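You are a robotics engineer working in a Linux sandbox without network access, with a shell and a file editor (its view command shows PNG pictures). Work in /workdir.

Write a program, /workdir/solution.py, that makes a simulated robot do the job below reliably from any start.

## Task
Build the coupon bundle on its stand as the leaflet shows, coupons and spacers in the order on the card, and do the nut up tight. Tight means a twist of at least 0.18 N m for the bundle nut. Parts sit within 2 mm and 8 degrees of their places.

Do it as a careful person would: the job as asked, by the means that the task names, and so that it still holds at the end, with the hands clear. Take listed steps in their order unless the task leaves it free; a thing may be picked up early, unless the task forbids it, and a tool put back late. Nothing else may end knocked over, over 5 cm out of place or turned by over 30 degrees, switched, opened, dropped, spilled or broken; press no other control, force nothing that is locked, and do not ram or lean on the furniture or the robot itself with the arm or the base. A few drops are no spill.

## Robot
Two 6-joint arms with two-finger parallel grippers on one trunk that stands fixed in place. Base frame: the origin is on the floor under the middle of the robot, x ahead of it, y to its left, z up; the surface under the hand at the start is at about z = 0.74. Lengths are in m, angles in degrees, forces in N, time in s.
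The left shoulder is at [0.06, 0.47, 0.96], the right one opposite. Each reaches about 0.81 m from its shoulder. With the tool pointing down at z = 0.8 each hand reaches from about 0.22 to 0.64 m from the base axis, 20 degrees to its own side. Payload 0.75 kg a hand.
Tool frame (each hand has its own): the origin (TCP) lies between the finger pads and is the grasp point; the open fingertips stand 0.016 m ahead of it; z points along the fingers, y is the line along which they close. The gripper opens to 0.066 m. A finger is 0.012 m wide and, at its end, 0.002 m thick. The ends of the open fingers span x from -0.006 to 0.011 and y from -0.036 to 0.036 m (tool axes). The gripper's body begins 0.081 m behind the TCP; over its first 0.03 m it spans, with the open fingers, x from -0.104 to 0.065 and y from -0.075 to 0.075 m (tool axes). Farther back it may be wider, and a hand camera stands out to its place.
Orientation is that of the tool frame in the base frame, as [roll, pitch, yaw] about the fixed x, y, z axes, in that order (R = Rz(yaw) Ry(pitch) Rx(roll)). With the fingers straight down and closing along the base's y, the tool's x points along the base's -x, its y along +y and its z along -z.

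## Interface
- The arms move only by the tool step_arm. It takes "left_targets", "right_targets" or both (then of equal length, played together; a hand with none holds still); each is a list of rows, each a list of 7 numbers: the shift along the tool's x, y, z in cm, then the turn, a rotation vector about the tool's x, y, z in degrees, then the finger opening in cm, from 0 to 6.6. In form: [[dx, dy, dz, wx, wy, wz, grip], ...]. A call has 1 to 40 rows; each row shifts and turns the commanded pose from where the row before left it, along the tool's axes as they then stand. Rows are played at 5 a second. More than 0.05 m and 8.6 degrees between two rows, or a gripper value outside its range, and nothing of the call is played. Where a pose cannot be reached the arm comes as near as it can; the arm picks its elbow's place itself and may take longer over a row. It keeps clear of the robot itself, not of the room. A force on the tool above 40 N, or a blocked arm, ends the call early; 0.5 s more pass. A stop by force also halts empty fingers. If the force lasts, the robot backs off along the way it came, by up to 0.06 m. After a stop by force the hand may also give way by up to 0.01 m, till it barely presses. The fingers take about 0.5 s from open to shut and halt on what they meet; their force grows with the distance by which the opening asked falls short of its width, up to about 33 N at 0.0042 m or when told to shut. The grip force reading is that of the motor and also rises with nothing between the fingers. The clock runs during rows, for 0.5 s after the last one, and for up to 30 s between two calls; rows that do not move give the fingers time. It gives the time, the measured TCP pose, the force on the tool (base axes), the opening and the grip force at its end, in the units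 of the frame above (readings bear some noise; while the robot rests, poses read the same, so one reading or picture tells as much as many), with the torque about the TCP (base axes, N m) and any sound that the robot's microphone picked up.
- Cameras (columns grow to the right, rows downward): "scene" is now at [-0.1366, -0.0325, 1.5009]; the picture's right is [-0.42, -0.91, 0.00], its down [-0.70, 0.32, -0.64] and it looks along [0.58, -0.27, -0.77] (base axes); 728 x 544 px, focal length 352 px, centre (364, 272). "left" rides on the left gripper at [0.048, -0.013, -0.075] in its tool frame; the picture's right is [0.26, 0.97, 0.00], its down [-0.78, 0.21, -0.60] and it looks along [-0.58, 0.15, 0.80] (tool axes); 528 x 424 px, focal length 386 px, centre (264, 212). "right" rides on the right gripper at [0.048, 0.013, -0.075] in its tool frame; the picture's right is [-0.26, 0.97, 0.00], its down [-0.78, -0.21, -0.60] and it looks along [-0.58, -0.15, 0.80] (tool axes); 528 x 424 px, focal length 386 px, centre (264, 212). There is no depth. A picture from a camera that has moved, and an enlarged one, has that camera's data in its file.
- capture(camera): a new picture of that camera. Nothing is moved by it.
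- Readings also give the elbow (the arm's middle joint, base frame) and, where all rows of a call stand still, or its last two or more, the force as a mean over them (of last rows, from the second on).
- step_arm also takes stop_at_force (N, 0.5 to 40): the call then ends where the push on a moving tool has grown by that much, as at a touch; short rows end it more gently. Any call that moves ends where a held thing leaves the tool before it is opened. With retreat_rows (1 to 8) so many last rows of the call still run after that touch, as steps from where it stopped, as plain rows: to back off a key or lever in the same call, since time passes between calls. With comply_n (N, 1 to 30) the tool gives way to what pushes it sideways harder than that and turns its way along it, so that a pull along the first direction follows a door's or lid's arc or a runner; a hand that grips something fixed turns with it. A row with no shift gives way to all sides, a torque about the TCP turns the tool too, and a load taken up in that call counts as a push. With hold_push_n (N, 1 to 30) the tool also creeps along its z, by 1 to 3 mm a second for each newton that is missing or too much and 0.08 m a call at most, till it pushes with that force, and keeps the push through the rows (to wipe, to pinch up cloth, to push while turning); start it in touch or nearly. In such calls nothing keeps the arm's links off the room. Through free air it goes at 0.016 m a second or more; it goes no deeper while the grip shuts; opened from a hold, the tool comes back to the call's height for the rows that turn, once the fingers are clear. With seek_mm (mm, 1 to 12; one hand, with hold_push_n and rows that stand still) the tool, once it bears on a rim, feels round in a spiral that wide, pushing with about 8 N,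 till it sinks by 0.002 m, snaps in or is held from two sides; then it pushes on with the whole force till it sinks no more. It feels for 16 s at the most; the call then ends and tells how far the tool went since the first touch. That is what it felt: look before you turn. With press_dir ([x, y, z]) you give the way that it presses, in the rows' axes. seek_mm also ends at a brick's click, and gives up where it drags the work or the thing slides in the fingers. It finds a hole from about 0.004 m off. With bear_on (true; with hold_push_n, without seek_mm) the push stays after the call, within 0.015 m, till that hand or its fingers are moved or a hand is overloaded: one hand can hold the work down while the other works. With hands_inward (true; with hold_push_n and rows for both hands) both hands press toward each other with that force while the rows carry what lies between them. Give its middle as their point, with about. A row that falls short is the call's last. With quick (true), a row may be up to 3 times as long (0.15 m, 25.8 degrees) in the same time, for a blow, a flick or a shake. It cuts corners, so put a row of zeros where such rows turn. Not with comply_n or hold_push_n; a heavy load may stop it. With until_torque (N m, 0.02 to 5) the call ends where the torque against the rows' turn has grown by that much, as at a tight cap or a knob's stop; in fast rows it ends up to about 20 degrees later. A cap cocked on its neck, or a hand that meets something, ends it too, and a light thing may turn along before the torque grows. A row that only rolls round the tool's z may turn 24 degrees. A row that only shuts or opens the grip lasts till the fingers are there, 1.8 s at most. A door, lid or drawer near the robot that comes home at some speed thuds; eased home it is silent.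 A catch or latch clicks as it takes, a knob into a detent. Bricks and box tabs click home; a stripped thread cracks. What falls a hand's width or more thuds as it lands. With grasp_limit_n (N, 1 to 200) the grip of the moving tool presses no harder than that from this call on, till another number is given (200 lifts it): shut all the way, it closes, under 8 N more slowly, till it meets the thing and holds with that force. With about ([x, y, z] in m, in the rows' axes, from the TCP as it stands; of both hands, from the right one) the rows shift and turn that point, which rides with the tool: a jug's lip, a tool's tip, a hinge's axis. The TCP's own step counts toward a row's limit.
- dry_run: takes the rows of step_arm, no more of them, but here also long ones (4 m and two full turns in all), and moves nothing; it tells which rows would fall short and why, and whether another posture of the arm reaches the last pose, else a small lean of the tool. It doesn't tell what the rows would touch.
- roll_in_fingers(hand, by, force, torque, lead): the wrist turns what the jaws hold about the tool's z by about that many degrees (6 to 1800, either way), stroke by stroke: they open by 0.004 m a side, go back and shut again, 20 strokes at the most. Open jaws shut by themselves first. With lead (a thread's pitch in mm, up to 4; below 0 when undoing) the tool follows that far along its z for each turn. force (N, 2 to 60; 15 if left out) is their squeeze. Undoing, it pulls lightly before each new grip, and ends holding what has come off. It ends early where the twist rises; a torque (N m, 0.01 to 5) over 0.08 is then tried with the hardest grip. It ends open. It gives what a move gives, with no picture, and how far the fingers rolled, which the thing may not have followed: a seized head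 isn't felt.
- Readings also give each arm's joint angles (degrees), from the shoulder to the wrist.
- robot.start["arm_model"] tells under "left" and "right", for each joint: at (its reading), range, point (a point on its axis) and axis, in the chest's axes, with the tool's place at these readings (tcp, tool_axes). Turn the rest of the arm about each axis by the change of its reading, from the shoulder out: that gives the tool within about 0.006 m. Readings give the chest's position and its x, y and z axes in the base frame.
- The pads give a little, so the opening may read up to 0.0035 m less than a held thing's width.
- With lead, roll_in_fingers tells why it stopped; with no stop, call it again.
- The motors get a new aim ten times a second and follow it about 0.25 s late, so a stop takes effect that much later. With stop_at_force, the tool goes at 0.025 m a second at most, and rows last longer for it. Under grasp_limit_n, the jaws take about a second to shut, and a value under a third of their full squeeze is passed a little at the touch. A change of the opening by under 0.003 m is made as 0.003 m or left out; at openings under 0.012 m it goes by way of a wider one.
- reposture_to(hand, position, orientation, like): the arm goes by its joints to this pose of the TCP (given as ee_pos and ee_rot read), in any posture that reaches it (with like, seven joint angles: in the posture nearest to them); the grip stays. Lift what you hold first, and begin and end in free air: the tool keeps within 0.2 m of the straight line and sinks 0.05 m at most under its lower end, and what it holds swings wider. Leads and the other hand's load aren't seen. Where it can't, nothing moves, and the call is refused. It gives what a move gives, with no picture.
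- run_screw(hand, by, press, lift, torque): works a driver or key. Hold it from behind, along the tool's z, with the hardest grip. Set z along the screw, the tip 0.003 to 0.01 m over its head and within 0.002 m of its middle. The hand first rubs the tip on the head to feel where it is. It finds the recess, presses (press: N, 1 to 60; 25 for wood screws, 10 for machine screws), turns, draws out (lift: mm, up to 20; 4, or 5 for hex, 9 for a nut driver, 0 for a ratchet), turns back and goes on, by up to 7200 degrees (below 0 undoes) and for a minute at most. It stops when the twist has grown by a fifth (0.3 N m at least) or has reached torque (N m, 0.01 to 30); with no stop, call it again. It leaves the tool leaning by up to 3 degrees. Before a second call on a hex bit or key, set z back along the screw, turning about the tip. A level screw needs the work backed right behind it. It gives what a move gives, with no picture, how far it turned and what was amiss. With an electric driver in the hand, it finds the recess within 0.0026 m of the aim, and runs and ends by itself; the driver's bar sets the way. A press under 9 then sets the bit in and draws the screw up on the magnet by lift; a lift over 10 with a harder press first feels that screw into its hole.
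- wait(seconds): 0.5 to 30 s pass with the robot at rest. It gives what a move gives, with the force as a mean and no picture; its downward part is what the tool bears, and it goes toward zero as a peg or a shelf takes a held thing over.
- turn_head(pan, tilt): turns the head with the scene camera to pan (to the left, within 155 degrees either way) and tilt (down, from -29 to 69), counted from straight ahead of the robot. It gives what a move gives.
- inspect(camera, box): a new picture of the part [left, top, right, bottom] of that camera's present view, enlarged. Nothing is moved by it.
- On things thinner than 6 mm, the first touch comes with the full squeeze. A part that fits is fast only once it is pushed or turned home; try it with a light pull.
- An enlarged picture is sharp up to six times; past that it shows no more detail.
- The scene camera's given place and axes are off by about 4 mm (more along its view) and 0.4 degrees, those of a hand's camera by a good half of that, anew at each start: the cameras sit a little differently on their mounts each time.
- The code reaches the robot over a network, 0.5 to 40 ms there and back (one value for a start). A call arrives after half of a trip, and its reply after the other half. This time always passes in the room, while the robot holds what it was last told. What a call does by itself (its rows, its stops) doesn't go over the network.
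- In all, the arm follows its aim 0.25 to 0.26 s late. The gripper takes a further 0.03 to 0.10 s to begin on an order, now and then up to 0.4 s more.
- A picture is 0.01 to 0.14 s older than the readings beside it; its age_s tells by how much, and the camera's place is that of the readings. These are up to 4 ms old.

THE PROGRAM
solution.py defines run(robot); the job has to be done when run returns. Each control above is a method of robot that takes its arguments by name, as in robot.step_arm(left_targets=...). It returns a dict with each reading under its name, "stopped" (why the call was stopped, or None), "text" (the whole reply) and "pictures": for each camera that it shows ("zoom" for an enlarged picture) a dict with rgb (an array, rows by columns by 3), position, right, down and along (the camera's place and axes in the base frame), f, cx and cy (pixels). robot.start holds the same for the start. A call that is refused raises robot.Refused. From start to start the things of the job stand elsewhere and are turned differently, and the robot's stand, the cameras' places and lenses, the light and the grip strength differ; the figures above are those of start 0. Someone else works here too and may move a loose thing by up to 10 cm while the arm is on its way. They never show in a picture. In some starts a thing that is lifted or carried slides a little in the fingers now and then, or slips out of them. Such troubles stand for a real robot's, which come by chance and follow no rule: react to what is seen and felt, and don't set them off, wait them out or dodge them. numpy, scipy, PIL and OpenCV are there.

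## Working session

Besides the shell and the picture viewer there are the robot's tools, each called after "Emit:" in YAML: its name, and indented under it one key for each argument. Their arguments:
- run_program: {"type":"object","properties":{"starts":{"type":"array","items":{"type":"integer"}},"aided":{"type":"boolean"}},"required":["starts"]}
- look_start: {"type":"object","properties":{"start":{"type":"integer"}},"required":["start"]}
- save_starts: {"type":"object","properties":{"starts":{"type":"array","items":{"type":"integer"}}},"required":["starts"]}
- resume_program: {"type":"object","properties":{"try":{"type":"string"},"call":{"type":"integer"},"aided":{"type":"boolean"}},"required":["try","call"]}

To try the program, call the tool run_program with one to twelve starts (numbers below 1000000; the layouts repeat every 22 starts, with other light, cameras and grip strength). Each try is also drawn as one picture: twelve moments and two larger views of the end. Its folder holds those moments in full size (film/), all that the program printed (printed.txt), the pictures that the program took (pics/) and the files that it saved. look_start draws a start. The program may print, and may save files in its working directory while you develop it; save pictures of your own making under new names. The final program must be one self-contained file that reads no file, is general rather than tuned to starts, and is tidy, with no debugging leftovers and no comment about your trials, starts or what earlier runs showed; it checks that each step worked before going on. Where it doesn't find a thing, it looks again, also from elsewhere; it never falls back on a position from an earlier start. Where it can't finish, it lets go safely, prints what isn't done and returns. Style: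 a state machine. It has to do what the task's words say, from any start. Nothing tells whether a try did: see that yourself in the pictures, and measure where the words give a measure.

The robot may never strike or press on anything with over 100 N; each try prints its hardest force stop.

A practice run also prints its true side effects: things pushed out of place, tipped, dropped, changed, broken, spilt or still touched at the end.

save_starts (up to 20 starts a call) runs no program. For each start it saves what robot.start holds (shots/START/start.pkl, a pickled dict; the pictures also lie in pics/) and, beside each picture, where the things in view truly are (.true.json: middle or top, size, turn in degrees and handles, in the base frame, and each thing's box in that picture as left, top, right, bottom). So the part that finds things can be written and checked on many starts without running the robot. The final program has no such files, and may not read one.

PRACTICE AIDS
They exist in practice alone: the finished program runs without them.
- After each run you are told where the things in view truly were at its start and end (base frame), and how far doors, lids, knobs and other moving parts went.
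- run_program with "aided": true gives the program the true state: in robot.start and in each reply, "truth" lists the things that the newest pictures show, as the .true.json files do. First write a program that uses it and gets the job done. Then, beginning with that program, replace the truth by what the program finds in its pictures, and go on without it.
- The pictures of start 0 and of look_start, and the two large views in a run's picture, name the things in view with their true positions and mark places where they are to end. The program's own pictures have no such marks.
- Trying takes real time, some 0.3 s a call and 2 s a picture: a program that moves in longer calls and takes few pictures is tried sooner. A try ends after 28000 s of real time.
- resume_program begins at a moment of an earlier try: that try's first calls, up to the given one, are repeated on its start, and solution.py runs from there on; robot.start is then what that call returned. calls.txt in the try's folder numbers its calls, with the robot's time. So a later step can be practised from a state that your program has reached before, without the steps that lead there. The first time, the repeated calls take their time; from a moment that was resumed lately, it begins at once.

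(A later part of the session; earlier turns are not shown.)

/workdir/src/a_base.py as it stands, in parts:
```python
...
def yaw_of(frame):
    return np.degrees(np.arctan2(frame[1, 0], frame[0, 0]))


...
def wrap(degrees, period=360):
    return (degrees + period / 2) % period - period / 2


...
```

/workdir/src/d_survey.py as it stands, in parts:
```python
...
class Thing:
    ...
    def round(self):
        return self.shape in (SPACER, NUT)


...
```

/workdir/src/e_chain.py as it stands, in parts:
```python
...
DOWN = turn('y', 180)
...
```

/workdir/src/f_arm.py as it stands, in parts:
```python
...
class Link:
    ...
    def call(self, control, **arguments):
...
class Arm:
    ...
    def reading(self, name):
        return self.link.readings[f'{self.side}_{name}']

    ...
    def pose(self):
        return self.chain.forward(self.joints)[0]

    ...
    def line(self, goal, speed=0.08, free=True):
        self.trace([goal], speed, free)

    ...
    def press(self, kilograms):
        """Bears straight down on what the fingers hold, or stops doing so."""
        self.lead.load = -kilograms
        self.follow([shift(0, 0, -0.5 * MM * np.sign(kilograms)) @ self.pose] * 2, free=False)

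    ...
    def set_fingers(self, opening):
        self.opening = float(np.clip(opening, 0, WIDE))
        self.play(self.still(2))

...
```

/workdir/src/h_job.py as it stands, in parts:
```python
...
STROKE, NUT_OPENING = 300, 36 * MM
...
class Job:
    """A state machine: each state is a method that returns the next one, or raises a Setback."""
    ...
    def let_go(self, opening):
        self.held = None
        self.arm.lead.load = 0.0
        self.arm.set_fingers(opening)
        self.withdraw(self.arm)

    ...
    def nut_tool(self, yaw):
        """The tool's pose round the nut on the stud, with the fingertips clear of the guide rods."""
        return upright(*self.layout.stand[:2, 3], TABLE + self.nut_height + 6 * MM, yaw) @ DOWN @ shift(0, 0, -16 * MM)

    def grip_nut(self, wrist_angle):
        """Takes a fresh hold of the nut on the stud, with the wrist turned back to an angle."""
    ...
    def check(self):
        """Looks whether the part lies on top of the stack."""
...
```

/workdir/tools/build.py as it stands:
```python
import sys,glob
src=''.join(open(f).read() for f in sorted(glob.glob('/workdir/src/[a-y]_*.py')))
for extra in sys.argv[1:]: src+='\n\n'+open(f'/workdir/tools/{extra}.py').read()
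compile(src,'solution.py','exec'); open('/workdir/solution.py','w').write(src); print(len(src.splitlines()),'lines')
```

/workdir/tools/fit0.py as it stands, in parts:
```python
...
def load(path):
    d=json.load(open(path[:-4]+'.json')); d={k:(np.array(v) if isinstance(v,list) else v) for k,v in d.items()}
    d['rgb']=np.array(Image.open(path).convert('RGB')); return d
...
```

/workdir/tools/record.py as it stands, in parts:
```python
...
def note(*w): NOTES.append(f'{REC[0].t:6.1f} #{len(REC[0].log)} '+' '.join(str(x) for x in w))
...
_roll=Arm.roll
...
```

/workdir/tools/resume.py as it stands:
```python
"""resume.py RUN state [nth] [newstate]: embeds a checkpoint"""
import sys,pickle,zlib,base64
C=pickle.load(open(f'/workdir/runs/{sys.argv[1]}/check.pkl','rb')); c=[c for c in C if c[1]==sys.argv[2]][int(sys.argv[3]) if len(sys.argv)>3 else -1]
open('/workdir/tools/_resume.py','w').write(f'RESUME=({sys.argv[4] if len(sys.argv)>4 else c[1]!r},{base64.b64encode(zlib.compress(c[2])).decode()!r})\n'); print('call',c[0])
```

```bash
cd /workdir && cat src/c_vision.py src/d_survey.py
```

```text
# ---------------------------------------------------------------- fitting shapes to pictures

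class View:
    """A picture, with its camera's pose and the (shape, pose) pairs known to stand in the way."""

    def __init__(self, picture, camera=None, blockers=()):
        if camera is None:
            camera = camera_pose(picture)
        self.camera, self.eye, self.blockers = camera, camera[:3, 3], list(blockers)
        self.focal, self.centre = picture['f'], np.array([picture['cx'], picture['cy']]) - 0.5
        self.rgb = np.asarray(picture['rgb'])
        self.size = np.array(self.rgb.shape[1::-1])
        self.image = cv2.GaussianBlur(np.log(self.rgb.astype(np.float32) + 12), (0, 0), 0.7)
        self.edge_maps = None

    def within(self, frame):
        """The same view in the axes of another frame."""
        view, back = copy.copy(self), inv(frame)
        view.camera, view.eye = back @ self.camera, apply(back, self.eye)
        view.blockers = [(shape, back @ place) for shape, place in self.blockers]
        return view

    def local(self, points):
        return (np.asarray(points) - self.eye) @ self.camera[:3, :3]

    def pixels(self, points):
        local = self.local(points)
        return self.centre + self.focal * local[..., :2] / np.maximum(local[..., 2:], MM)

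    def at_height(self, pixels, z):
        flat = (np.asarray(pixels) - self.centre) / self.focal
        rays = flat @ self.camera[:3, :2].T + self.camera[:3, 2]
        return self.eye + rays * (z - self.eye[2]) / rays[..., 2:]

    def scale(self, point):
        """Pixels per metre at a point."""
        return self.focal / max(self.local(point)[2], MM)

    def inside(self, pixels, border=3):
        return ((pixels > border) & (pixels < self.size - 1 - border)).all(-1)

    def free(self, points):
        free = np.ones(len(points), bool)
        for shape, frame in self.blockers:
            back = inv(frame)
            free &= ~shape.hides(apply(back, points), apply(back, self.eye), 0.5 * MM)
        return free

    def sample(self, pixels):
        grid = pixels.reshape(len(pixels), -1, 2).astype(np.float32)
        values = cv2.remap(self.image, grid, None, cv2.INTER_LINEAR, borderMode=cv2.BORDER_REPLICATE)
        return values.reshape(*pixels.shape[:-1], 3)

    def edges(self, shape, frame):
        """The shape's visible edge points in space and in the picture, with their normals there."""
        points, directions = shape.edges(apply(inv(frame), self.eye))
        points = apply(frame, points)
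        pixels = self.pixels(points)
        tangents = self.pixels(points + 0.1 * MM * directions @ frame[:3, :3].T) - pixels
        normals = tangents[:, ::-1] * [-1, 1] / (norm(tangents, axis=1)[:, None] + 1e-9)
        seen = self.inside(pixels) & self.free(points)
        return points[seen], pixels[seen], normals[seen]

    def match(self, pixels, normals, reach):
        """How far along its normal the likeliest edge lies from each pixel, and how clear it is."""
        steps = np.arange(-reach - 1, reach + 1.01, 0.5)
        tangents = normals[:, ::-1] * [-1, 1]
        across = pixels[:, None] + steps[:, None] * normals[:, None]
        profile = np.mean([self.sample(across + k * tangents[:, None]) for k in (-2, -1, 0, 1, 2)], axis=0)
        slope, steps = norm(profile[:, 2:] - profile[:, :-2], axis=2), steps[2:-2]
        before, here, after = slope[:, :-2], slope[:, 1:-1], slope[:, 2:]
        merit = ((here >= after) & (here > before)) * here / (here + 0.06) * np.exp(-0.5 * (steps / reach) ** 2)
        rows, best = np.arange(len(pixels)), merit.argmax(1)
        before, here, after = before[rows, best], here[rows, best], after[rows, best]
        offsets = steps[best] + 0.25 * (before - after) / np.minimum(before - 2 * here + after, -1e-6)
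        return offsets.clip(-reach - 1, reach + 1), (merit.max(1) > 0) * here ** 2 / (here ** 2 + 0.04 ** 2)

    def edge_map(self, sector):
        """How clearly an edge of one of 12 directions passes near each pixel, at half size."""
        if self.edge_maps is None:
            dx, dy = (cv2.Sobel(self.image, -1, k, 1 - k, scale=1 / 8) for k in (1, 0))
            slopes = [norm(dx * np.cos(a) + dy * np.sin(a), axis=2) for a in np.arange(12) * np.pi / 12]
            self.edge_maps = []
            for k in range(12):
                clear = np.maximum(slopes[k] - 2 * slopes[k - 6], 0) / (slopes[k] + 0.025)
                spread = cv2.dilate(clear.astype(np.float32), np.ones((3, 3)))
                self.edge_maps.append(cv2.GaussianBlur(spread, (0, 0), 0.8)[::2, ::2])
        return self.edge_maps[sector]


def camera_pose(picture):
    axes = np.array([picture['right'], picture['down'], picture['along']]).T
    return pose(Rotation.from_matrix(axes).as_matrix(), picture['position'])


class Fit:
    """A shape's pose, the share of its edges that the pictures bear out, and the pose's covariance."""

    def __init__(self, frame, score=0.0, count=0, covariance=None):
        self.pose, self.score, self.count, self.covariance = frame, score, count, covariance


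def refine(views, shape, start, spread, reaches=(5, 3, 2, 1.5, 1.5), prior=None):
    """Fits a pose to the edges near it. spread is its doubt beforehand: x, y, z in mm, turns in degrees."""
    stiffness = np.diag(1 / (np.array(spread) * np.repeat([MM, np.pi / 180], 3)) ** 2)
    prior, frame = start if prior is None else prior, start
    for reach in reaches:
        slopes, offsets, clearness = [], [], []
        for view in views:
            points, pixels, normals = view.edges(shape, frame)
            if len(points) < 8:
                continue
            offset, clear = view.match(pixels, normals, reach)
            local = view.local(points)
            slope = np.c_[normals, -(normals * local[:, :2]).sum(1) / local[:, 2]] * view.focal / local[:, 2:]
            slope = slope @ view.camera[:3, :3].T
            slopes.append(np.c_[slope, np.cross(points - frame[:3, 3], slope)])
            offsets.append(offset)
            clearness.append(clear)
        if not slopes:
            return Fit(frame)
        slopes, offsets, clearness = np.vstack(slopes), np.concatenate(offsets), np.concatenate(clearness)
        step = np.zeros(6)
        for width in (reach, reach / 2, reach / 3, reach / 3):
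            weights = clearness / (1 + ((offsets - slopes @ step) / width) ** 2) ** 2 / max(1.0, reach / 2) ** 2
            covariance = inv(slopes.T @ (slopes * weights[:, None]) + stiffness)
            step = covariance @ (slopes.T @ (weights * offsets) + stiffness @ difference(prior, frame))
        frame = moved(frame, step)
    score = np.mean(clearness * np.exp(-0.5 * ((offsets - slopes @ step) / 0.6) ** 2))
    return Fit(frame, score, len(offsets), covariance)


def polish(views, shape, fit, spread, prior=None):
    """Tries the fit again from both sides of the direction in which it is least sure."""
    units = np.repeat([1, shape.radius], 3)
    weak = np.linalg.eigh(fit.covariance * np.outer(units, units))[1][:, -1] / units
    points = views[0].edges(shape, fit.pose)[0]
    nudged = apply(moved(fit.pose, 1e-4 * weak) @ inv(fit.pose), points)
    weak *= 1e-4 / norm(views[0].pixels(nudged) - views[0].pixels(points), axis=1).max()
    prior = fit.pose if prior is None else prior
    tries = [refine(views, shape, moved(fit.pose, k * weak), spread, (3, 2, 1.5, 1.5), prior) for k in (-12, -8, -4, 4, 8, 12)]
    return max([fit] + tries, key=lambda entry: entry.score)


def search(view, shape, guesses, radius, most):
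    """Slides each guessed pose over the picture by up to radius and gives the best places found."""
    found = []
    for guess in guesses:
        blockers, view.blockers = view.blockers, []
        _, pixels, normals = view.edges(shape, guess)
        view.blockers = blockers
        if len(pixels) < 8:
            continue
        reach = int(radius * view.scale(guess[:3, 3]) / 2) + 1
        sectors = np.round(np.arctan2(normals[:, 1], normals[:, 0]) * 12 / np.pi).astype(int) % 12
        total = np.zeros((2 * reach + 1, 2 * reach + 1), np.float32)
        for (u, v), sector in zip(np.round(pixels / 2).astype(int), sectors):
            left, top = max(reach - u, 0), max(reach - v, 0)
            patch = view.edge_map(sector)[v - reach + top:v + reach + 1, u - reach + left:u + reach + 1]
            total[top:top + len(patch), left:left + patch.shape[1]] += patch
        rows, columns = np.nonzero(total == cv2.dilate(total, np.ones((7, 7))))
        for k in np.argsort(-total[rows, columns])[:most]:
            place = view.at_height(view.pixels(guess[:3, 3]) + 2 * (np.array([columns[k], rows[k]]) - reach), guess[2, 3])
            found.append((total[rows[k], columns[k]] / len(pixels), pose(guess[:3, :3], place)))
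    return [frame for _, frame in sorted(found, key=lambda entry: -entry[0])[:most]]


def locate(view, shape, guesses, radius, spread, most=3):
    """The best fit within radius of any of the guessed poses."""
    fits = [refine([view], shape, frame, spread, reaches)
            for frame in search(view, shape, guesses, radius, most) for reaches in ((12, 8, 5, 3, 2, 1.5), (5, 4, 3, 2, 1.5, 1.5))]
    best = max(fits, key=lambda fit: fit.score, default=Fit(guesses[0]))
    return polish([view], shape, best, spread) if best.count else best


def window(view, points):
    """The box in a view's picture, of the picture's own proportions, that holds these points."""
    pixels = view.pixels(points).clip(0, view.size)
    half = view.size / 2 * np.clip((np.ptp(pixels, axis=0) / view.size).max(), 1 / 6, 1)
    middle = ((pixels.min(0) + pixels.max(0)) / 2).clip(half, view.size - half)
    return [int(round(value)) for value in np.r_[middle - half, middle + half]]


def surroundings(shape, frame, margin):
    """Points that enclose a shape with a margin."""
    return (apply(frame, shape.corners)[:, None] + margin * np.vstack([np.eye(3), -np.eye(3)])).reshape(-1, 3)


# ---------------------------------------------------------------- finding things on the table

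# A tint is a colour's lightness, redness and yellowness, in logarithms and counted from the table's.
TINT = np.float32([[1 / 3, 1 / 3, 1 / 3], [1, -1, 0], [0.5, 0.5, -1]]).T
PLATE_TINTS = {'red': (-0.6, 0.89, 0.37), 'orange': (-0.49, 0.51, 0.63), 'brown': (-1.04, 0.28, 0.43), 'gold': (-0.27, 0.11, 0.72),
               'blue': (-0.73, -0.51, -0.88), 'black': (-1.41, -0.09, -0.25), 'silver': (0.13, -0.08, -0.21)}
SPACER_TINTS = {'white': (0.37, -0.07, -0.17), 'gold': (-0.33, 0.11, 0.67), 'grey': (-0.44, -0.1, -0.24)}
STAND_TINT, BOARD_TINT, RACK_TINT, PAPER_TINT = (-0.12, -0.09, -0.2), (-0.84, -0.11, -0.25), (-0.3, -0.33, -0.15), (0.05, -0.05, -0.11)
RIBS = 14 * MM
FLAT = (8, 8, 0.5, 0.5, 0.5, 6)


def unlike(tints, tint, lightness=0.35):
    return norm((np.asarray(tints) - tint) * [lightness, 1, 1], axis=-1)


def likest(tint, table):
    return min(table, key=lambda name: unlike(tint, table[name]))


def morph(mask, *steps):
    """Grows (by a positive number of pixels) or shrinks a mask, step by step."""
    mask = mask.astype(np.uint8)
    for step in steps:
        disc = cv2.getStructuringElement(cv2.MORPH_ELLIPSE, (2 * abs(step) + 1,) * 2)
        mask = (cv2.dilate if step > 0 else cv2.erode)(mask, disc)
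    return mask > 0


class Thing:
    """A loose part. A doubtful one was seen as a patch of colour, but its shape did not fit."""

    def __init__(self, name, shape, frame, doubtful=False):
        self.name, self.shape, self.pose, self.doubtful = name, shape, frame, doubtful
        self.examined = False

    @property
    def round(self):
        return self.shape in (SPACER, NUT)


class Overview:
    """The table from straight above, a millimetre to a pixel, joined from views that share an eye."""

    CORNER, SIZE = np.array([0.18, -0.76]), (680, 1300)

    def __init__(self, views):
        self.views, self.eye = views, views[0].eye
        self.x, self.y = np.meshgrid(*(start + MM * np.arange(size) for start, size in zip(self.CORNER, self.SIZE)))
        image, margin = np.zeros((*self.x.shape, 3), np.float32), np.zeros(self.x.shape)
        for view in views:
            pixels = view.pixels(np.dstack([self.x, self.y, np.full(self.x.shape, TABLE)]))
            inner = np.minimum(pixels, view.size - 1 - pixels).min(-1)
            image[inner > margin] = view.sample(pixels)[inner > margin] @ TINT
            margin = np.maximum(margin, inner)
        image = cv2.GaussianBlur(image, (0, 0), 0.8)
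        self.seen = morph((margin > 0) & ~self.covered(views[0].blockers), -4)
        self.ground = np.median(image[self.seen & (self.x < 0.62)], axis=0)
        bare = np.float32(self.seen & (unlike(image, self.ground, 0.1) < 0.08))[..., None]
        spread = lambda values: cv2.blur(cv2.blur(values, (81, 81)), (81, 81))
        self.tints = image - self.ground
        self.level = spread(self.tints * bare) / (spread(bare)[..., None] + 0.01)
        self.tints -= self.level
        self.oddness = unlike(self.tints, 0, 0.1)
        self.beyond = self.surroundings()

    def surroundings(self):
        """What is off the table or stands along its back. A glass shows only as the ring round its bottom."""
        solid = np.uint8(morph((self.oddness > 0.085) | ~self.seen, 3, -2))
        for outline in cv2.findContours(solid, cv2.RETR_LIST, cv2.CHAIN_APPROX_SIMPLE)[0]:
            if 3000 < cv2.contourArea(outline) < 9000 and cv2.minEnclosingCircle(outline)[1] < 55:
                cv2.fillPoly(solid, [outline], 1)
        labels = cv2.connectedComponents(np.uint8(morph(solid, -11, 10)))[1]
        return np.isin(labels, np.r_[labels[0], labels[-1], labels[:, 0], labels[:, -70:].ravel()]) & (labels > 0)

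    def cells(self, points):
        """Where points show in the overview."""
        rays = np.atleast_2d(points) - self.eye
        return np.int32(np.round(((self.eye + rays * (TABLE - self.eye[2]) / rays[:, 2:].clip(None, -MM))[:, :2] - self.CORNER) / MM))

    def covered(self, things):
        mask = np.zeros(self.x.shape, np.uint8)
        for shape, frame in things:
            for solid in shape.solids:
                cv2.fillConvexPoly(mask, cv2.convexHull(self.cells(apply(frame, solid.corners))), 1)
        return mask > 0

    def view_of(self, point):
        return max(self.views, key=lambda view: np.minimum(view.pixels(point), view.size - view.pixels(point)).min())

    def patches(self, mask, areas, height):
        """The middle and yaw of each patch whose area (in mm) is in a range, taken as lying at a height, and its outline."""
        for outline in cv2.findContours(np.uint8(mask), cv2.RETR_EXTERNAL, cv2.CHAIN_APPROX_SIMPLE)[0]:
            if areas[0] < cv2.contourArea(outline) < areas[1]:
                middle, (length, width), yaw = cv2.minAreaRect(outline)
                ray = np.r_[self.CORNER + MM * np.array(middle), TABLE] - self.eye
                x, y, _ = self.eye + ray * (1 + height / ray[2])
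                yield upright(x, y, TABLE, yaw + 90 * (width > length)), outline

    def tint_at(self, points):
        view, (column, row) = self.view_of(points.mean(0)), self.cells(points.mean(0))[0].clip(0, np.subtract(self.SIZE, 1))
        return np.median(view.sample(view.pixels(points)), axis=0) @ TINT - self.ground - self.level[row, column]

    def back(self):
        """The line, as points (x, y), at which the things along the back of the table begin."""
        starts = np.where(self.beyond & self.seen & (self.x > 0.3), self.x, 1.0).min(1)
        return np.c_[minimum_filter1d(np.where(starts > 0.5, starts, 1.0), 21), self.y[:, 0]]

    def stand(self, shape):
        """The stand's fit. Under a stack, only the two ends of its foot show as steel."""
        steel = (unlike(self.tints, STAND_TINT) < 0.1) & ~self.beyond
        masks = [morph(steel, 4, -10, 6)] + [morph(steel, -3, 40, -37)] * (len(shape.solids) > len(STAND.solids))
        fits = [locate(self.view_of(frame[:3, 3] + 0.05 * UP), shape, [frame @ turn('z', yaw) for yaw in range(0, 360, 12)], 0.025, FLAT, 6)
                for mask in masks for frame, _ in self.patches(mask, (1700, 9000), FOOT)]
        return max(fits, key=lambda fit: fit.score, default=Fit(None))

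    def trays(self):
        dark = morph((unlike(self.tints, BOARD_TINT) < 0.1) & ~self.beyond, -15, 15)
        green = morph((unlike(self.tints, RACK_TINT, 0.1) < 0.12) & ~self.beyond, -1, 21, -20)
        return [(shape, frame) for shape, mask in ((BOARD, dark), (RACK, green))
                for frame, _ in self.patches(mask, (12000, 36000), shape.height / 2)]

    def plates(self, trays, hidden):
        for colour, tint in PLATE_TINTS.items():
            shape = END_PLATE if colour == 'red' else COUPON
            mask = morph((unlike(self.tints, tint) < 0.14) & ~hidden, 2, -5, 3)
            for frame, _ in self.patches(mask, (600, 2400), RIBS):
                height = RIBS if tray_under(trays, frame) is RACK else floor_height(trays, frame)
                fit = locate(self.view_of(frame[:3, 3]), shape, [shift(0, 0, height) @ frame], 0.018, FLAT)
                yield Thing(plate_name(colour), shape, fit.pose if fit.score > 0.5 else shift(0, 0, height) @ frame, fit.score <= 0.5)

    def rings(self, trays, hidden):
        """The spacers and the nut, from the patches that nothing else explains."""
        plain = (self.oddness < 0.1) | hidden
        for shape, frame in trays:
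            area = self.covered([(shape, frame)])
            usual = np.median(self.tints[area & ~hidden], axis=0) if (area & ~hidden).any() else np.zeros(3)
            alike = (unlike(self.tints, usual, 0) < 0.2) & ((shape is RACK) | (self.tints[..., 0] < usual[0] + 0.12))
            plain |= alike & morph(area, 10)
        for frame, outline in self.patches(morph(~plain, 5, -10, 5), (60, 1400), 0.006):
            shape = NUT if cv2.contourArea(outline) > 520 else SPACER
            guesses = [shift(0, 0, height) @ frame for height in {0, floor_height(trays, frame)}]
            fit = locate(self.view_of(frame[:3, 3]), shape, guesses, 0.01, FLAT)
            if fit.score > 0.5:
                frame, tint = fit.pose, self.tint_at(apply(fit.pose, circle(5.8, shape.height / MM)))
            else:
                tints = self.tints[cv2.fillPoly(np.zeros(plain.shape, np.uint8), [outline], 1).astype(bool) & ~plain]
                tint = np.median(tints[tints[:, 0] >= np.percentile(tints[:, 0], 60)], axis=0)
            name = 'nut' if shape is NUT else f'{likest(tint, SPACER_TINTS)} spacer'
            yield Thing(name, shape, upright(*frame[:2, 3], TABLE + floor_height(trays, frame)), fit.score <= 0.5)

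    def parts(self, trays, bundle):
        """All loose parts, given the trays and the stand as (shape, pose) pairs."""
        hidden = morph(self.beyond, 3) | morph(self.covered([bundle]), 3)
        plates = list(self.plates(trays, hidden))
        return plates + list(self.rings(trays, hidden | morph(self.covered([(plate.shape, plate.pose) for plate in plates]), 3)))


def tray_under(trays, frame):
    above = lambda shape, place: (np.abs(apply(inv(place), frame[:3, 3]))[:2] < shape.corners.max(0)[:2]).all()
    return next((shape for shape, place in trays if above(shape, place)), None)


def floor_height(trays, frame):
    return tray_under(trays, frame).height if tray_under(trays, frame) else 0.0


def read_card(view):
    """The parts' names from the foot up, read from the swatches between the card's two red bars, or None."""
    tints = view.image @ TINT
    bars = []
    for outline in cv2.findContours(np.uint8(morph(tints[..., 1] > 0.78, -1, 1)), cv2.RETR_EXTERNAL, cv2.CHAIN_APPROX_NONE)[0]:
        middle, (length, width), angle = cv2.minAreaRect(outline)
        angle = np.radians(wrap(angle + 90 * (width > length), 180))
        if max(length, width) > max(2.5 * min(length, width), 20):
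            bars.append((np.array(middle), max(length, width) * np.array([np.cos(angle), np.sin(angle)])))
    for (low, low_bar), (high, high_bar) in itertools.permutations(bars, 2):
        if not 3.2 * norm(low_bar) < low[1] - high[1] < 7 * norm(high_bar):
            continue
        share = np.linspace(0, 1, 15)[:, None]
        share = share / norm(high_bar) / (share / norm(high_bar) + (1 - share) / norm(low_bar))
        middles, across = low + share * (high - low), low_bar + share * (high_bar - low_bar)
        sample = lambda rows, *at: np.median([view.sample(middles[rows] + k * across[rows]) @ TINT for k in at], axis=0)
        paper = np.repeat(sample(slice(1, None, 2), -0.45, -0.35, 0.35, 0.45), [3] + [2] * 6, axis=0)
        swatches = sample(slice(None), -0.06, 0, 0.06) - paper + PAPER_TINT
        tables = [SPACER_TINTS if row % 2 else PLATE_TINTS for row in range(15)]
        colours = [likest(tint, table) for tint, table in zip(swatches, tables)]
        if all(unlike(tint, table[colour]) < 0.36 for tint, table, colour in zip(swatches, tables, colours)):
            return [f'{colour} spacer' if row % 2 else plate_name(colour) for row, colour in enumerate(colours)]
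    return None


def plate_name(colour):
    return 'red end plate' if colour == 'red' else f'{colour} coupon'
```

```bash
cd /workdir && cat > tools/exp.py <<'EOF'
def tell(s,tag):
    a=s.arm; r=s.link.readings
    T={t['name']:t for t in s.link.call('capture',camera='scene').get('truth',[])}
    n,st=T.get('bundle nut',{}),T.get('coupon stand',{})
    note('   T',tag,'Fz',a.reading('contact_force')[2],'Mz',a.reading('moment')[2],'w',round(a.width*1000,1),'j6',round(a.wrist_angle),'z',round(a.pose[2,3]*1000,1),'nut',n.get('yaw'),n.get('centre'),'stand',st.get('yaw'),[l for l in r['text'].split('\n') if not l.startswith(('left','right','time','chest','head','truth','stops'))])
    return st.get('yaw',0)
_rd=Job.run_down
def run_down(s):
    if s.attempts<7: return _rd(s)
    a=s.arm; y0=None; done=False
    for stroke in range(3):
        s.grip_nut(-150); a.press(1.0); y=tell(s,'start'); y0=y if y0 is None else y0; hi=0
        while a.wrist_angle<145:
            _roll(a,8); y=tell(s,'fw'); hi=hi+1 if a.reading('moment')[2]>0.65 else 0
            if hi>=2 or abs(y-y0)>10: done=True; break
        if done: break
        a.press(0)
    for k in range(14):
        _roll(a,-4); tell(s,'back')
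    a.press(0); tell(s,'unpressed')
    for k in range(20):
        _roll(a,4); tell(s,'fw0')
    s.let_go(NUT_OPENING)
Job.run_down=run_down
EOF
python3 tools/resume.py 019_start7 start_nut 2>&1 | tail -1; python3 - <<'EOF'
import pickle
C=pickle.load(open('/workdir/runs/019_start7/check.pkl','rb')); print([(c[0],c[1]) for c in C[-6:]])
EOF
head -c 100 tools/_resume.py
```

```text
call 422
[(408, 'choose'), (408, 'examine'), (411, 'pick'), (416, 'align'), (420, 'thread'), (422, 'start_nut')]
RESUME=('start_nut','eJzNnXlcTN//+EuLIoTsIfuedkU6EYrSbg011bRvWiShspUMUqNNtiiVCFmSdENFaRetairaKdkJv5k
```

```bash
cd /workdir && python3 tools/build.py record _resume exp
```

```text
1823 lines
```

Emit:
resume_program:
  try: "019_start7"
  call: 422
  aided: true

```text
start 7: the program ran to its end; ended at 1259 s after 356 calls; force stops 0; side effects: none; picture: runs/024_start7/film.png
truly, at the start (base frame, m): coupon stand middle [0.335, 0.129, 0.798], turned -30.0 degrees; end plate middle [0.616, 0.242, 0.756], turned 10.0 degrees; plastic spacer middle [0.396, -0.171, 0.744], turned 21.0 degrees; copper coupon middle [0.53, 0.271, 0.756], turned 11.0 degrees; brass spacer middle [0.435, -0.091, 0.744], turned -150.0 degrees; bronze coupon middle [0.592, 0.372, 0.756], turned 13.0 degrees; brass spacer middle [0.458, 0.148, 0.744], turned 63.0 degrees; brass coupon middle [0.521, 0.314, 0.756], turned 10.0 degrees; plastic spacer middle [0.553, 0.025, 0.744], turned 46.0 degrees; blued steel coupon middle [0.608, 0.286, 0.756], turned 12.0 degrees; steel spacer middle [0.445, -0.261, 0.744], turned 156.0 degrees; cast iron coupon middle [0.538, 0.227, 0.756], turned 9.0 degrees; steel spacer middle [0.589, -0.05, 0.744], turned 170.0 degrees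; aluminium coupon middle [0.6, 0.329, 0.756], turned 11.0 degrees; end plate middle [0.513, 0.357, 0.756], turned 12.0 degrees; bundle nut middle [0.397, -0.232, 0.747], turned -70.0 degrees
truly, at the end (base frame, m): coupon stand middle [0.296, 0.004, 0.798], turned 178.0 degrees; end plate middle [0.296, 0.004, 0.76], turned -2.0 degrees; copper coupon middle [0.296, 0.004, 0.772], turned -2.0 degrees; bronze coupon middle [0.296, 0.004, 0.783], turned -2.0 degrees; brass coupon middle [0.296, 0.004, 0.794], turned -2.0 degrees; blued steel coupon middle [0.296, 0.004, 0.805], turned -2.0 degrees; cast iron coupon middle [0.296, 0.004, 0.816], turned -3.0 degrees; aluminium coupon middle [0.296, 0.005, 0.827], turned -4.0 degrees; end plate middle [0.296, 0.005, 0.839], turned 1.0 degrees; bundle nut middle [0.296, 0.004, 0.848], turned -19.0 degrees
875 fetch_stand: the left arm stopped: stopped in row 4 (left hand): the held thing left the tool; the commanded pose is now th
925 fetch_stand: the stud was missed
975 fetch_stand: the stud was missed
1036 fetch_stand: the stud was missed
1088 fetch_stand: the stud was missed
1140 fetch_stand: the stud was missed
1193 fetch_stand: the stud was missed
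1250 fetch_stand: the stud was missed
Not done: the stud was missed. Not on the stand: -. The nut is not known to be tight.
stack 15 cpu 204 wall 1779
```

```bash
cd /workdir && grep -E "   T |roll|SETB" runs/024_start7/notes.txt | cut -c1-170 | sed 's/\[\]//' | head -130
```

```text
 675.9 #8    roll 300 True j6 152.5 F [1.8, 1.5, 3.0] Mz 0.03 w 0.0235
 690.7 #16    roll 300 True j6 149.3 F [-1.2, -1.7, 11.2] Mz 0.07 w 0.0232
 707.3 #25    roll 300 True j6 150.6 F [0.6, -0.6, 5.7] Mz 0.04 w 0.0246
 723.5 #34    roll 300 True j6 150.2 F [-0.6, 0.2, 10.6] Mz 0.05 w 0.0232
 741.8 #45    roll 300 True j6 151.2 F [1.2, -1.8, 12.5] Mz 0.03 w 0.0232
 758.4 #54    roll 300 True j6 151.0 F [0.2, 1.3, 5.7] Mz 0.07 w 0.0248
 772.4 #61    roll 300 True j6 149.7 F [0.5, 0.3, 12.2] Mz 0.07 w 0.023
 781.9 #69    T start Fz 21.1 Mz 0.0 w 24.6 j6 -149 z 863.0 nut -20.0 [0.293, 0.002, 0.848] stand -90.0 
 782.6 #71    T fw Fz 20.1 Mz 0.04 w 24.6 j6 -142 z 862.9 nut -27.0 [0.293, 0.002, 0.848] stand -90.0 
 783.4 #73    T fw Fz 21.6 Mz 0.07 w 24.6 j6 -134 z 862.9 nut -36.0 [0.293, 0.002, 0.848] stand -90.0 
 784.1 #75    T fw Fz 20.1 Mz 0.07 w 24.6 j6 -126 z 862.8 nut -44.0 [0.293, 0.002, 0.848] stand -90.0 
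 784.9 #77    T fw Fz 19.9 Mz 0.08 w 24.6 j6 -118 z 862.8 nut -52.0 [0.293, 0.002, 0.848] stand -90.0 
 785.7 #79    T fw Fz 21.1 Mz 0.01 w 24.6 j6 -110 z 862.7 nut -60.0 [0.293, 0.002, 0.848] stand -90.0 
 786.4 #81    T fw Fz 20.2 Mz 0.06 w 24.6 j6 -102 z 862.7 nut -68.0 [0.293, 0.002, 0.848] stand -90.0 
 787.2 #83    T fw Fz 21.0 Mz 0.04 w 24.6 j6 -94 z 862.6 nut -76.0 [0.293, 0.002, 0.848] stand -90.0 
 788.0 #85    T fw Fz 20.3 Mz 0.06 w 24.6 j6 -86 z 862.5 nut -84.0 [0.293, 0.002, 0.848] stand -90.0 
 788.7 #87    T fw Fz 19.7 Mz 0.07 w 24.6 j6 -78 z 862.4 nut -92.0 [0.293, 0.002, 0.848] stand -90.0 
 789.5 #89    T fw Fz 21.8 Mz 0.08 w 24.6 j6 -70 z 862.3 nut -100.0 [0.293, 0.002, 0.848] stand -90.0 
 790.2 #91    T fw Fz 20.8 Mz 0.1 w 24.6 j6 -62 z 862.3 nut -108.0 [0.293, 0.002, 0.848] stand -90.0 
 791.0 #93    T fw Fz 21.4 Mz 0.12 w 24.6 j6 -54 z 862.2 nut -116.0 [0.293, 0.002, 0.848] stand -90.0 
 791.8 #95    T fw Fz 20.0 Mz 0.13 w 24.6 j6 -46 z 862.2 nut -124.0 [0.293, 0.002, 0.848] stand -90.0 
 792.5 #97    T fw Fz 20.1 Mz 0.14 w 24.6 j6 -38 z 862.2 nut -132.0 [0.293, 0.002, 0.848] stand -90.0 
 793.3 #99    T fw Fz 19.7 Mz 0.21 w 24.6 j6 -30 z 862.1 nut -140.0 [0.293, 0.002, 0.848] stand -90.0 
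 794.0 #101    T fw Fz 20.2 Mz 0.28 w 24.6 j6 -22 z 862.1 nut -148.0 [0.293, 0.002, 0.848] stand -90.0 
 794.8 #103    T fw Fz 19.0 Mz 0.23 w 24.8 j6 -14 z 860.4 nut -151.0 [0.293, 0.002, 0.848] stand -90.0 
 795.6 #105    T fw Fz 17.2 Mz 0.17 w 24.8 j6 -6 z 858.7 nut -151.0 [0.293, 0.002, 0.848] stand -90.0 
 796.3 #107    T fw Fz 16.0 Mz 0.03 w 24.6 j6 2 z 857.4 nut -153.0 [0.293, 0.002, 0.848] stand -90.0 
 797.1 #109    T fw Fz 17.5 Mz 0.09 w 24.6 j6 10 z 857.3 nut -161.0 [0.293, 0.002, 0.848] stand -90.0 
 797.8 #111    T fw Fz 16.9 Mz 0.08 w 24.3 j6 18 z 857.3 nut -169.0 [0.293, 0.002, 0.848] stand -90.0 
 798.6 #113    T fw Fz 18.2 Mz 0.1 w 24.3 j6 26 z 857.2 nut -177.0 [0.293, 0.002, 0.848] stand -90.0 
 799.4 #115    T fw Fz 18.9 Mz 0.11 w 24.3 j6 34 z 857.2 nut 175.0 [0.293, 0.002, 0.848] stand -90.0 
 800.1 #117    T fw Fz 18.5 Mz 0.13 w 24.3 j6 42 z 857.2 nut 167.0 [0.293, 0.002, 0.848] stand -90.0 
 800.9 #119    T fw Fz 16.3 Mz 0.13 w 24.3 j6 50 z 857.1 nut 159.0 [0.293, 0.002, 0.848] stand -90.0 
 801.6 #121    T fw Fz 18.4 Mz 0.13 w 24.3 j6 58 z 857.1 nut 151.0 [0.293, 0.002, 0.848] stand -90.0 
 802.4 #123    T fw Fz 18.1 Mz 0.14 w 24.3 j6 66 z 857.1 nut 143.0 [0.293, 0.002, 0.847] stand -90.0 
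 803.2 #125    T fw Fz 17.5 Mz 0.16 w 24.3 j6 74 z 857.0 nut 135.0 [0.293, 0.002, 0.847] stand -90.0 
 803.9 #127    T fw Fz 18.0 Mz 0.15 w 24.3 j6 82 z 857.0 nut 128.0 [0.293, 0.002, 0.847] stand -90.0 
 804.7 #129    T fw Fz 17.5 Mz 0.23 w 24.3 j6 90 z 857.0 nut 121.0 [0.293, 0.002, 0.847] stand -90.0 
 805.5 #131    T fw Fz 17.2 Mz 0.2 w 24.3 j6 97 z 856.9 nut 113.0 [0.293, 0.002, 0.847] stand -90.0 
 806.2 #133    T fw Fz 16.0 Mz 0.15 w 24.3 j6 106 z 857.0 nut 105.0 [0.293, 0.002, 0.847] stand -90.0 
 807.0 #135    T fw Fz 17.7 Mz 0.16 w 24.3 j6 114 z 856.9 nut 97.0 [0.293, 0.002, 0.847] stand -90.0 
 807.8 #137    T fw Fz 16.9 Mz 0.21 w 24.3 j6 122 z 856.7 nut 89.0 [0.293, 0.002, 0.847] stand -90.0 
 808.5 #139    T fw Fz 15.6 Mz 0.16 w 23.5 j6 130 z 856.7 nut 86.0 [0.293, 0.002, 0.847] stand -90.0 
 809.3 #141    T fw Fz 16.0 Mz 0.22 w 23.2 j6 138 z 856.7 nut 79.0 [0.293, 0.002, 0.847] stand -90.0 
 810.1 #143    T fw Fz 15.8 Mz 0.19 w 23.2 j6 146 z 856.7 nut 71.0 [0.293, 0.002, 0.847] stand -90.0 
 875.2 #179 SETBACK the left arm stopped: stopped in row 4 (left hand): the held thing left the tool; the commanded pose is now the measured one
 924.6 #204 SETBACK the stud was missed
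 975.4 #228 SETBACK the stud was missed
1035.5 #253 SETBACK the stud was missed
1087.7 #277 SETBACK the stud was missed
1140.4 #301 SETBACK the stud was missed
1193.1 #325 SETBACK the stud was missed
1250.3 #351 SETBACK the stud was missed
```

```bash
cd /workdir && grep -A25 "^ 810.1" runs/024_start7/notes.txt | cut -c1-190; python3 tools/rec.py 024_start7 809 826 | cut -c1-230
```

```text
 810.1 #143    T fw Fz 15.8 Mz 0.19 w 23.2 j6 146 z 856.7 nut 71.0 [0.293, 0.002, 0.847] stand -90.0 []
 816.6 #147    fit grip_nut<run_down NUT 0.64 244 [ 2.9  3.6 -0.7  0.8  0.2 -0.8]
 817.8 #148 recover 
 821.5 #151 survey 
 830.7 #163     0 parts [] stand [0.296, 0.007] 178 bias [0.39 5.16]
 830.7 #163 fetch_stand 
 839.7 #165    fit find_stand<sight_stand bundle 0.61 1255 [-2.  -1.1  0.7  0.4  0.   0.4]
 848.2 #167    fit find_stand<sight_stand bundle 0.65 1013 [0.2 0.3 0.1 0.  0.2 0.1]
 855.6 #169    fit find_stand<sight_stand bundle 0.55 1123 [-0.7 -0.1  0.7  0.1  0.1  0. ]
 872.9 #177    settle left False 5 [ 1.7 -0.7  9.7]
 874.0 #178    fingers left 0 5.1
 875.2 #179 SETBACK the left arm stopped: stopped in row 4 (left hand): the held thing left the tool; the commanded pose is now the measured one
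 875.2 #179 recover 
 878.2 #182 survey 
 883.9 #194     0 parts [] stand [0.296, 0.005] 178 bias [0.31 4.55]
 883.9 #194 fetch_stand 
 893.3 #196    fit find_stand<sight_stand bundle 0.62 1263 [ 0.2  0.8  0.9  0.4 -0.1  0.5]
 902.4 #198    fit find_stand<sight_stand bundle 0.63 1005 [ 0.2  0.2 -0.1  0.   0.1  0. ]
 910.2 #200    fit find_stand<sight_stand bundle 0.55 1123 [-0.8 -0.1  0.4  0.1  0.  -0. ]
 923.5 #203    settle left True 0 [-0.7  0.8 -0.4]
 924.6 #204    fingers left 0 24.3
 924.6 #204 SETBACK the stud was missed
 924.6 #204 recover 
 928.9 #207 survey 
 933.9 #218     0 parts [] stand [0.296, 0.006] 178 bias [0.53 4.92]
 933.9 #218 fetch_stand 
140 809.3 step_arm r 1 [0.2946, 0.002, 0.8562] [-180.0, 1.2, 106.3] F [1.0, -0.1, 16.0] M [-0.02, 0.07, 0.22] 0.0232 33.2  
142 810.1 step_arm r 1 [0.2947, 0.002, 0.8562] [179.8, 1.2, 98.3] F [1.8, -0.3, 15.8] M [-0.01, 0.25, 0.19] 0.0232 33.1  
144 811.2 step_arm r 3 [0.2947, 0.0021, 0.8562] [179.8, 1.2, 98.0] F [-1.3, -4.6, 7.7] M [-0.11, 0.28, 0.11] 0.0232 32.8  
145 813.2 step_arm r 2 [0.2943, 0.0023, 0.8565] [179.8, 1.1, 98.0] F [0.5, 0.8, 0.3] M [0.0, -0.03, -0.01] 0.0362 0.0  
146 816.6 step_arm r 14 [0.2954, 0.0027, 0.8548] [179.0, 0.4, 32.4] F [-0.2, -0.4, 3.2] M [-0.03, 0.05, -0.34] 0.037 6.6  
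148 817.8 step_arm r 2 [0.2977, 0.0049, 0.8644] [179.0, -0.1, 32.5] F [0.6, 0.7, -1.2] M [-0.02, 0.01, 0.07] 0.0351 0.1 stopped in row 2 (right hand): the held thing left the tool; the commanded pose is now the measured one 
149 818.9 step_arm r 2 [0.2975, 0.0051, 0.8648] [179.1, -0.1, 32.5] F [0.6, -0.4, -0.1] M [0.0, 0.02, 0.03] 0.051 0.2  
150 820.6 step_arm r 6 [0.2966, 0.0029, 0.8838] [178.3, 1.1, 32.4] F [1.0, 0.1, -1.2] M [0.03, 0.0, -0.01] 0.051 0.0  
151 821.5 step_arm r 2 [0.2966, 0.0025, 0.8907] [178.0, 1.6, 32.3] F [-0.9, -1.0, -0.4] M [-0.01, -0.04, 0.0] 0.051 0.2  
152 822.3 reposture_to r 0 [0.2976, 0.0036, 0.8968] [178.3, 0.9, 32.4] F [-0.3, 0.1, -1.2] M [0.01, 0.01, -0.03] 0.051 0.1  
```

```bash
cd /workdir && cat > tools/exp.py <<'EOF'
def tell(s,tag):
    a=s.arm; r=s.link.readings
    T={t['name']:t for t in s.link.call('capture',camera='scene').get('truth',[])}
    n,st=T.get('bundle nut',{}),T.get('coupon stand',{})
    tops=[t for t in s.link.call.__self__.robot.log[-1][2].get('truth',[]) if t['name']=='end plate' and t['centre'][2]>0.8]
    note('   T',tag,'Fz',a.reading('contact_force')[2],'Mz',a.reading('moment')[2],'w',round(a.width*1000,1),'j6',round(a.wrist_angle),'z',round(a.pose[2,3]*1000,1),'rel',(n.get('yaw',0)-st.get('yaw',0))%360,n.get('centre'),'stand',st.get('yaw'),'top',[(t['centre'][2],t['yaw'],t['tilt']) for t in tops],[l for l in r['text'].split('\n') if not l.startswith(('left','right','time','chest','head','truth','stops'))])
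    return st.get('yaw',0),n.get('yaw',0)
_rd=Job.run_down
def run_down(s):
    if s.attempts<7: return _rd(s)
    a=s.arm
    try:
        for press in (0.0,0.3,0.6,0.6,1.0,1.0):
            s.grip_nut(-150); a.press(press); y0,n0=tell(s,f'start {press}'); j0=a.wrist_angle
            while a.wrist_angle<145:
                _roll(a,8); y,n=tell(s,'fw')
                if abs(wrap(y-y0))>10 or abs(wrap(a.wrist_angle-j0+n-n0))>25: break
            a.press(0); a.set_fingers(NUT_OPENING); a.line(s.nut_tool(yaw_of(a.pose@DOWN)),0.03,free=False); tell(s,'open')
    except Setback as e: print(e)
    s.let_go(NUT_OPENING)
Job.run_down=run_down
EOF
python3 tools/build.py record _resume exp
```

```text
1820 lines
```

Emit:
resume_program:
  try: "019_start7"
  call: 422
  aided: true

```text
start 7: the program ran to its end; ended at 853 s after 200 calls; force stops 0; side effects: none; picture: runs/025_start7/film.png
truly, at the start (base frame, m): coupon stand middle [0.335, 0.129, 0.798], turned -30.0 degrees; end plate middle [0.616, 0.242, 0.756], turned 10.0 degrees; plastic spacer middle [0.396, -0.171, 0.744], turned 21.0 degrees; copper coupon middle [0.53, 0.271, 0.756], turned 11.0 degrees; brass spacer middle [0.435, -0.091, 0.744], turned -150.0 degrees; bronze coupon middle [0.592, 0.372, 0.756], turned 13.0 degrees; brass spacer middle [0.458, 0.148, 0.744], turned 63.0 degrees; brass coupon middle [0.521, 0.314, 0.756], turned 10.0 degrees; plastic spacer middle [0.553, 0.025, 0.744], turned 46.0 degrees; blued steel coupon middle [0.608, 0.286, 0.756], turned 12.0 degrees; steel spacer middle [0.445, -0.261, 0.744], turned 156.0 degrees; cast iron coupon middle [0.538, 0.227, 0.756], turned 9.0 degrees; steel spacer middle [0.589, -0.05, 0.744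], turned 170.0 degrees; aluminium coupon middle [0.6, 0.329, 0.756], turned 11.0 degrees; end plate middle [0.513, 0.357, 0.756], turned 12.0 degrees; bundle nut middle [0.397, -0.232, 0.747], turned -70.0 degrees
truly, at the end (base frame, m): coupon stand middle [0.292, -0.002, 0.798], turned -131.0 degrees; end plate middle [0.293, -0.002, 0.76], turned 48.0 degrees; copper coupon middle [0.293, -0.002, 0.772], turned 48.0 degrees; bronze coupon middle [0.293, -0.002, 0.783], turned 48.0 degrees; brass coupon middle [0.292, -0.003, 0.794], turned 49.0 degrees; blued steel coupon middle [0.293, -0.002, 0.805], turned 48.0 degrees; cast iron coupon middle [0.292, -0.002, 0.816], turned 48.0 degrees; aluminium coupon middle [0.292, -0.002, 0.827], turned 47.0 degrees; end plate middle [0.292, -0.002, 0.839], turned 46.0 degrees; bundle nut middle [0.292, -0.002, 0.848], turned 164.0 degrees; spacer board middle [0.51, -0.1, 0.743], turned -90.0 degrees; ribbed board middle [0.565, 0.3, 0.747], turned -79.0 degrees
stack 15 cpu 4 wall 1114
```

```bash
cd /workdir && grep -E "   T |SETB" runs/025_start7/notes.txt | cut -c1-170 | sed -E 's/\[\]//; s/^ *[0-9.]+ #[0-9]+ +T //; s/\[0\.[0-9]+, -?0\.[0-9]+, (0\.[0-9]+)\]/\1/' | head -150
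```

```text
start 0.0 Fz 0.5 Mz 0.03 w 23.2 j6 -150 z 861.9 rel 58.0 0.848 stand -90.0 top [(0.839, 90.0, 0)] 
fw Fz -0.7 Mz 0.04 w 23.2 j6 -142 z 861.9 rel 51.0 0.848 stand -90.0 top [(0.839, 90.0, 0)] 
fw Fz 0.9 Mz 0.08 w 23.2 j6 -134 z 861.9 rel 42.0 0.848 stand -90.0 top [(0.839, 90.0, 0)] 
fw Fz 0.3 Mz 0.04 w 23.2 j6 -126 z 861.8 rel 36.0 0.848 stand -91.0 top [(0.839, 89.0, 0)] 
fw Fz 1.2 Mz 0.05 w 23.2 j6 -118 z 861.8 rel 27.0 0.848 stand -91.0 top [(0.839, 89.0, 0)] 
fw Fz -1.0 Mz 0.07 w 23.2 j6 -110 z 861.8 rel 20.0 0.848 stand -91.0 top [(0.839, 89.0, 0)] 
fw Fz -0.2 Mz 0.08 w 23.2 j6 -102 z 861.8 rel 11.0 0.848 stand -91.0 top [(0.839, 88.0, 0)] 
fw Fz 0.0 Mz 0.1 w 23.2 j6 -94 z 861.8 rel 4.0 0.848 stand -91.0 top [(0.839, 88.0, 0)] 
fw Fz 0.6 Mz 0.1 w 23.2 j6 -86 z 861.8 rel 356.0 0.848 stand -91.0 top [(0.839, 88.0, 0)] 
fw Fz -0.8 Mz 0.11 w 23.2 j6 -78 z 862.1 rel 348.0 0.848 stand -92.0 top [(0.839, 86.0, 0)] 
fw Fz 1.4 Mz 0.12 w 23.2 j6 -70 z 861.9 rel 341.0 0.848 stand -93.0 top [(0.839, 85.0, 0)] 
fw Fz -0.6 Mz 0.17 w 23.2 j6 -62 z 861.9 rel 333.0 0.848 stand -93.0 top [(0.839, 85.0, 0)] 
fw Fz 1.5 Mz 0.24 w 23.2 j6 -54 z 861.9 rel 327.0 0.848 stand -94.0 top [(0.839, 84.0, 0)] 
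fw Fz 0.2 Mz 0.25 w 23.2 j6 -46 z 861.9 rel 319.0 0.848 stand -94.0 top [(0.839, 84.0, 0)] 
fw Fz 1.9 Mz 0.31 w 23.2 j6 -39 z 861.8 rel 314.0 0.848 stand -97.0 top [(0.839, 81.0, 0)] 
fw Fz 0.9 Mz 0.36 w 23.2 j6 -31 z 861.8 rel 307.0 0.848 stand -98.0 top [(0.839, 80.0, 0)] 
fw Fz 0.6 Mz 0.34 w 23.2 j6 -23 z 861.8 rel 306.0 0.848 stand -105.0 top [(0.839, 72.0, 0)] 
open Fz 0.1 Mz -0.02 w 36.2 j6 -23 z 862.8 rel 306.0 0.848 stand -105.0 top [(0.839, 72.0, 0)] 
start 0.3 Fz 3.0 Mz 0.09 w 24.0 j6 -150 z 862.1 rel 307.0 0.848 stand -106.0 top [(0.839, 72.0, 0)] 
fw Fz 1.8 Mz 0.38 w 24.0 j6 -143 z 862.2 rel 305.0 0.848 stand -111.0 top [(0.839, 67.0, 0)] 
fw Fz 2.2 Mz 0.39 w 24.0 j6 -134 z 862.2 rel 301.0 0.848 stand -115.0 top [(0.839, 63.0, 0)] 
fw Fz 3.1 Mz 0.36 w 24.0 j6 -126 z 862.1 rel 300.0 0.848 stand -122.0 top [(0.839, 55.0, 0)] 
open Fz -1.3 Mz 0.0 w 36.2 j6 -125 z 862.1 rel 300.0 0.848 stand -122.0 top [(0.839, 55.0, 0)] 
start 0.6 Fz 12.0 Mz -0.03 w 24.6 j6 -150 z 864.0 rel 300.0 0.848 stand -122.0 top [(0.839, 55.0, 0)] 
fw Fz 10.5 Mz 0.03 w 23.5 j6 -142 z 863.8 rel 300.0 0.848 stand -122.0 top [(0.839, 55.0, 0)] 
fw Fz 14.0 Mz 0.26 w 23.2 j6 -134 z 862.8 rel 300.0 0.848 stand -122.0 top [(0.839, 55.0, 0)] 
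fw Fz 10.9 Mz 0.42 w 23.5 j6 -127 z 862.4 rel 298.0 0.848 stand -122.0 top [(0.839, 55.0, 0)] 
fw Fz 8.4 Mz 0.35 w 24.0 j6 -119 z 862.0 rel 298.0 0.848 stand -122.0 top [(0.839, 55.0, 0)] 
open Fz -0.7 Mz -0.03 w 35.6 j6 -118 z 864.6 rel 298.0 0.848 stand -122.0 top [(0.839, 55.0, 0)] 
start 0.6 Fz 5.6 Mz -0.02 w 24.3 j6 -150 z 863.9 rel 298.0 0.848 stand -122.0 top [(0.839, 55.0, 0)] 
fw Fz 9.1 Mz 0.07 w 23.5 j6 -142 z 863.7 rel 298.0 0.848 stand -122.0 top [(0.839, 55.0, 0)] 
fw Fz 5.4 Mz 0.3 w 23.2 j6 -134 z 863.5 rel 298.0 0.848 stand -122.0 top [(0.839, 55.0, 0)] 
fw Fz 7.0 Mz 0.46 w 23.2 j6 -127 z 863.2 rel 298.0 0.848 stand -126.0 top [(0.839, 52.0, 0)] 
fw Fz 7.9 Mz 0.48 w 23.2 j6 -119 z 863.1 rel 296.0 0.848 stand -131.0 top [(0.839, 47.0, 0)] 
fw Fz 8.3 Mz 0.42 w 23.8 j6 -111 z 863.3 rel 296.0 0.848 stand -131.0 top [(0.839, 47.0, 0)] 
open Fz -0.7 Mz 0.02 w 35.9 j6 -111 z 863.5 rel 296.0 0.848 stand -131.0 top [(0.839, 47.0, 0)] 
start 1.0 Fz 15.8 Mz 0.02 w 24.8 j6 -149 z 863.8 rel 296.0 0.848 stand -131.0 top [(0.839, 47.0, 0)] 
fw Fz 12.4 Mz 0.18 w 24.8 j6 -142 z 862.7 rel 296.0 0.848 stand -131.0 top [(0.839, 47.0, 0)] 
fw Fz 11.3 Mz 0.07 w 24.0 j6 -134 z 861.8 rel 296.0 0.848 stand -131.0 top [(0.839, 47.0, 0)] 
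fw Fz 9.8 Mz 0.2 w 23.2 j6 -126 z 860.8 rel 296.0 0.848 stand -131.0 top [(0.839, 47.0, 0)] 
fw Fz 9.7 Mz 0.52 w 23.2 j6 -119 z 860.2 rel 296.0 0.848 stand -131.0 top [(0.839, 47.0, 0)] 
open Fz -0.2 Mz 0.01 w 36.2 j6 -118 z 863.1 rel 295.0 0.848 stand -131.0 top [(0.839, 46.0, 0)] 
start 1.0 Fz 14.2 Mz 0.08 w 24.8 j6 -149 z 863.7 rel 295.0 0.848 stand -131.0 top [(0.839, 46.0, 0)] 
fw Fz 12.1 Mz 0.24 w 24.8 j6 -142 z 863.1 rel 295.0 0.848 stand -131.0 top [(0.839, 46.0, 0)] 
fw Fz 12.2 Mz 0.12 w 24.3 j6 -134 z 862.0 rel 295.0 0.848 stand -131.0 top [(0.839, 46.0, 0)] 
fw Fz 10.7 Mz 0.14 w 23.2 j6 -126 z 861.5 rel 295.0 0.848 stand -131.0 top [(0.839, 46.0, 0)] 
fw Fz 13.5 Mz 0.46 w 23.2 j6 -119 z 860.7 rel 295.0 0.848 stand -131.0 top [(0.839, 46.0, 0)] 
open Fz -0.9 Mz 0.0 w 36.2 j6 -118 z 863.7 rel 295.0 0.848 stand -131.0 top [(0.839, 46.0, 0)] 
```

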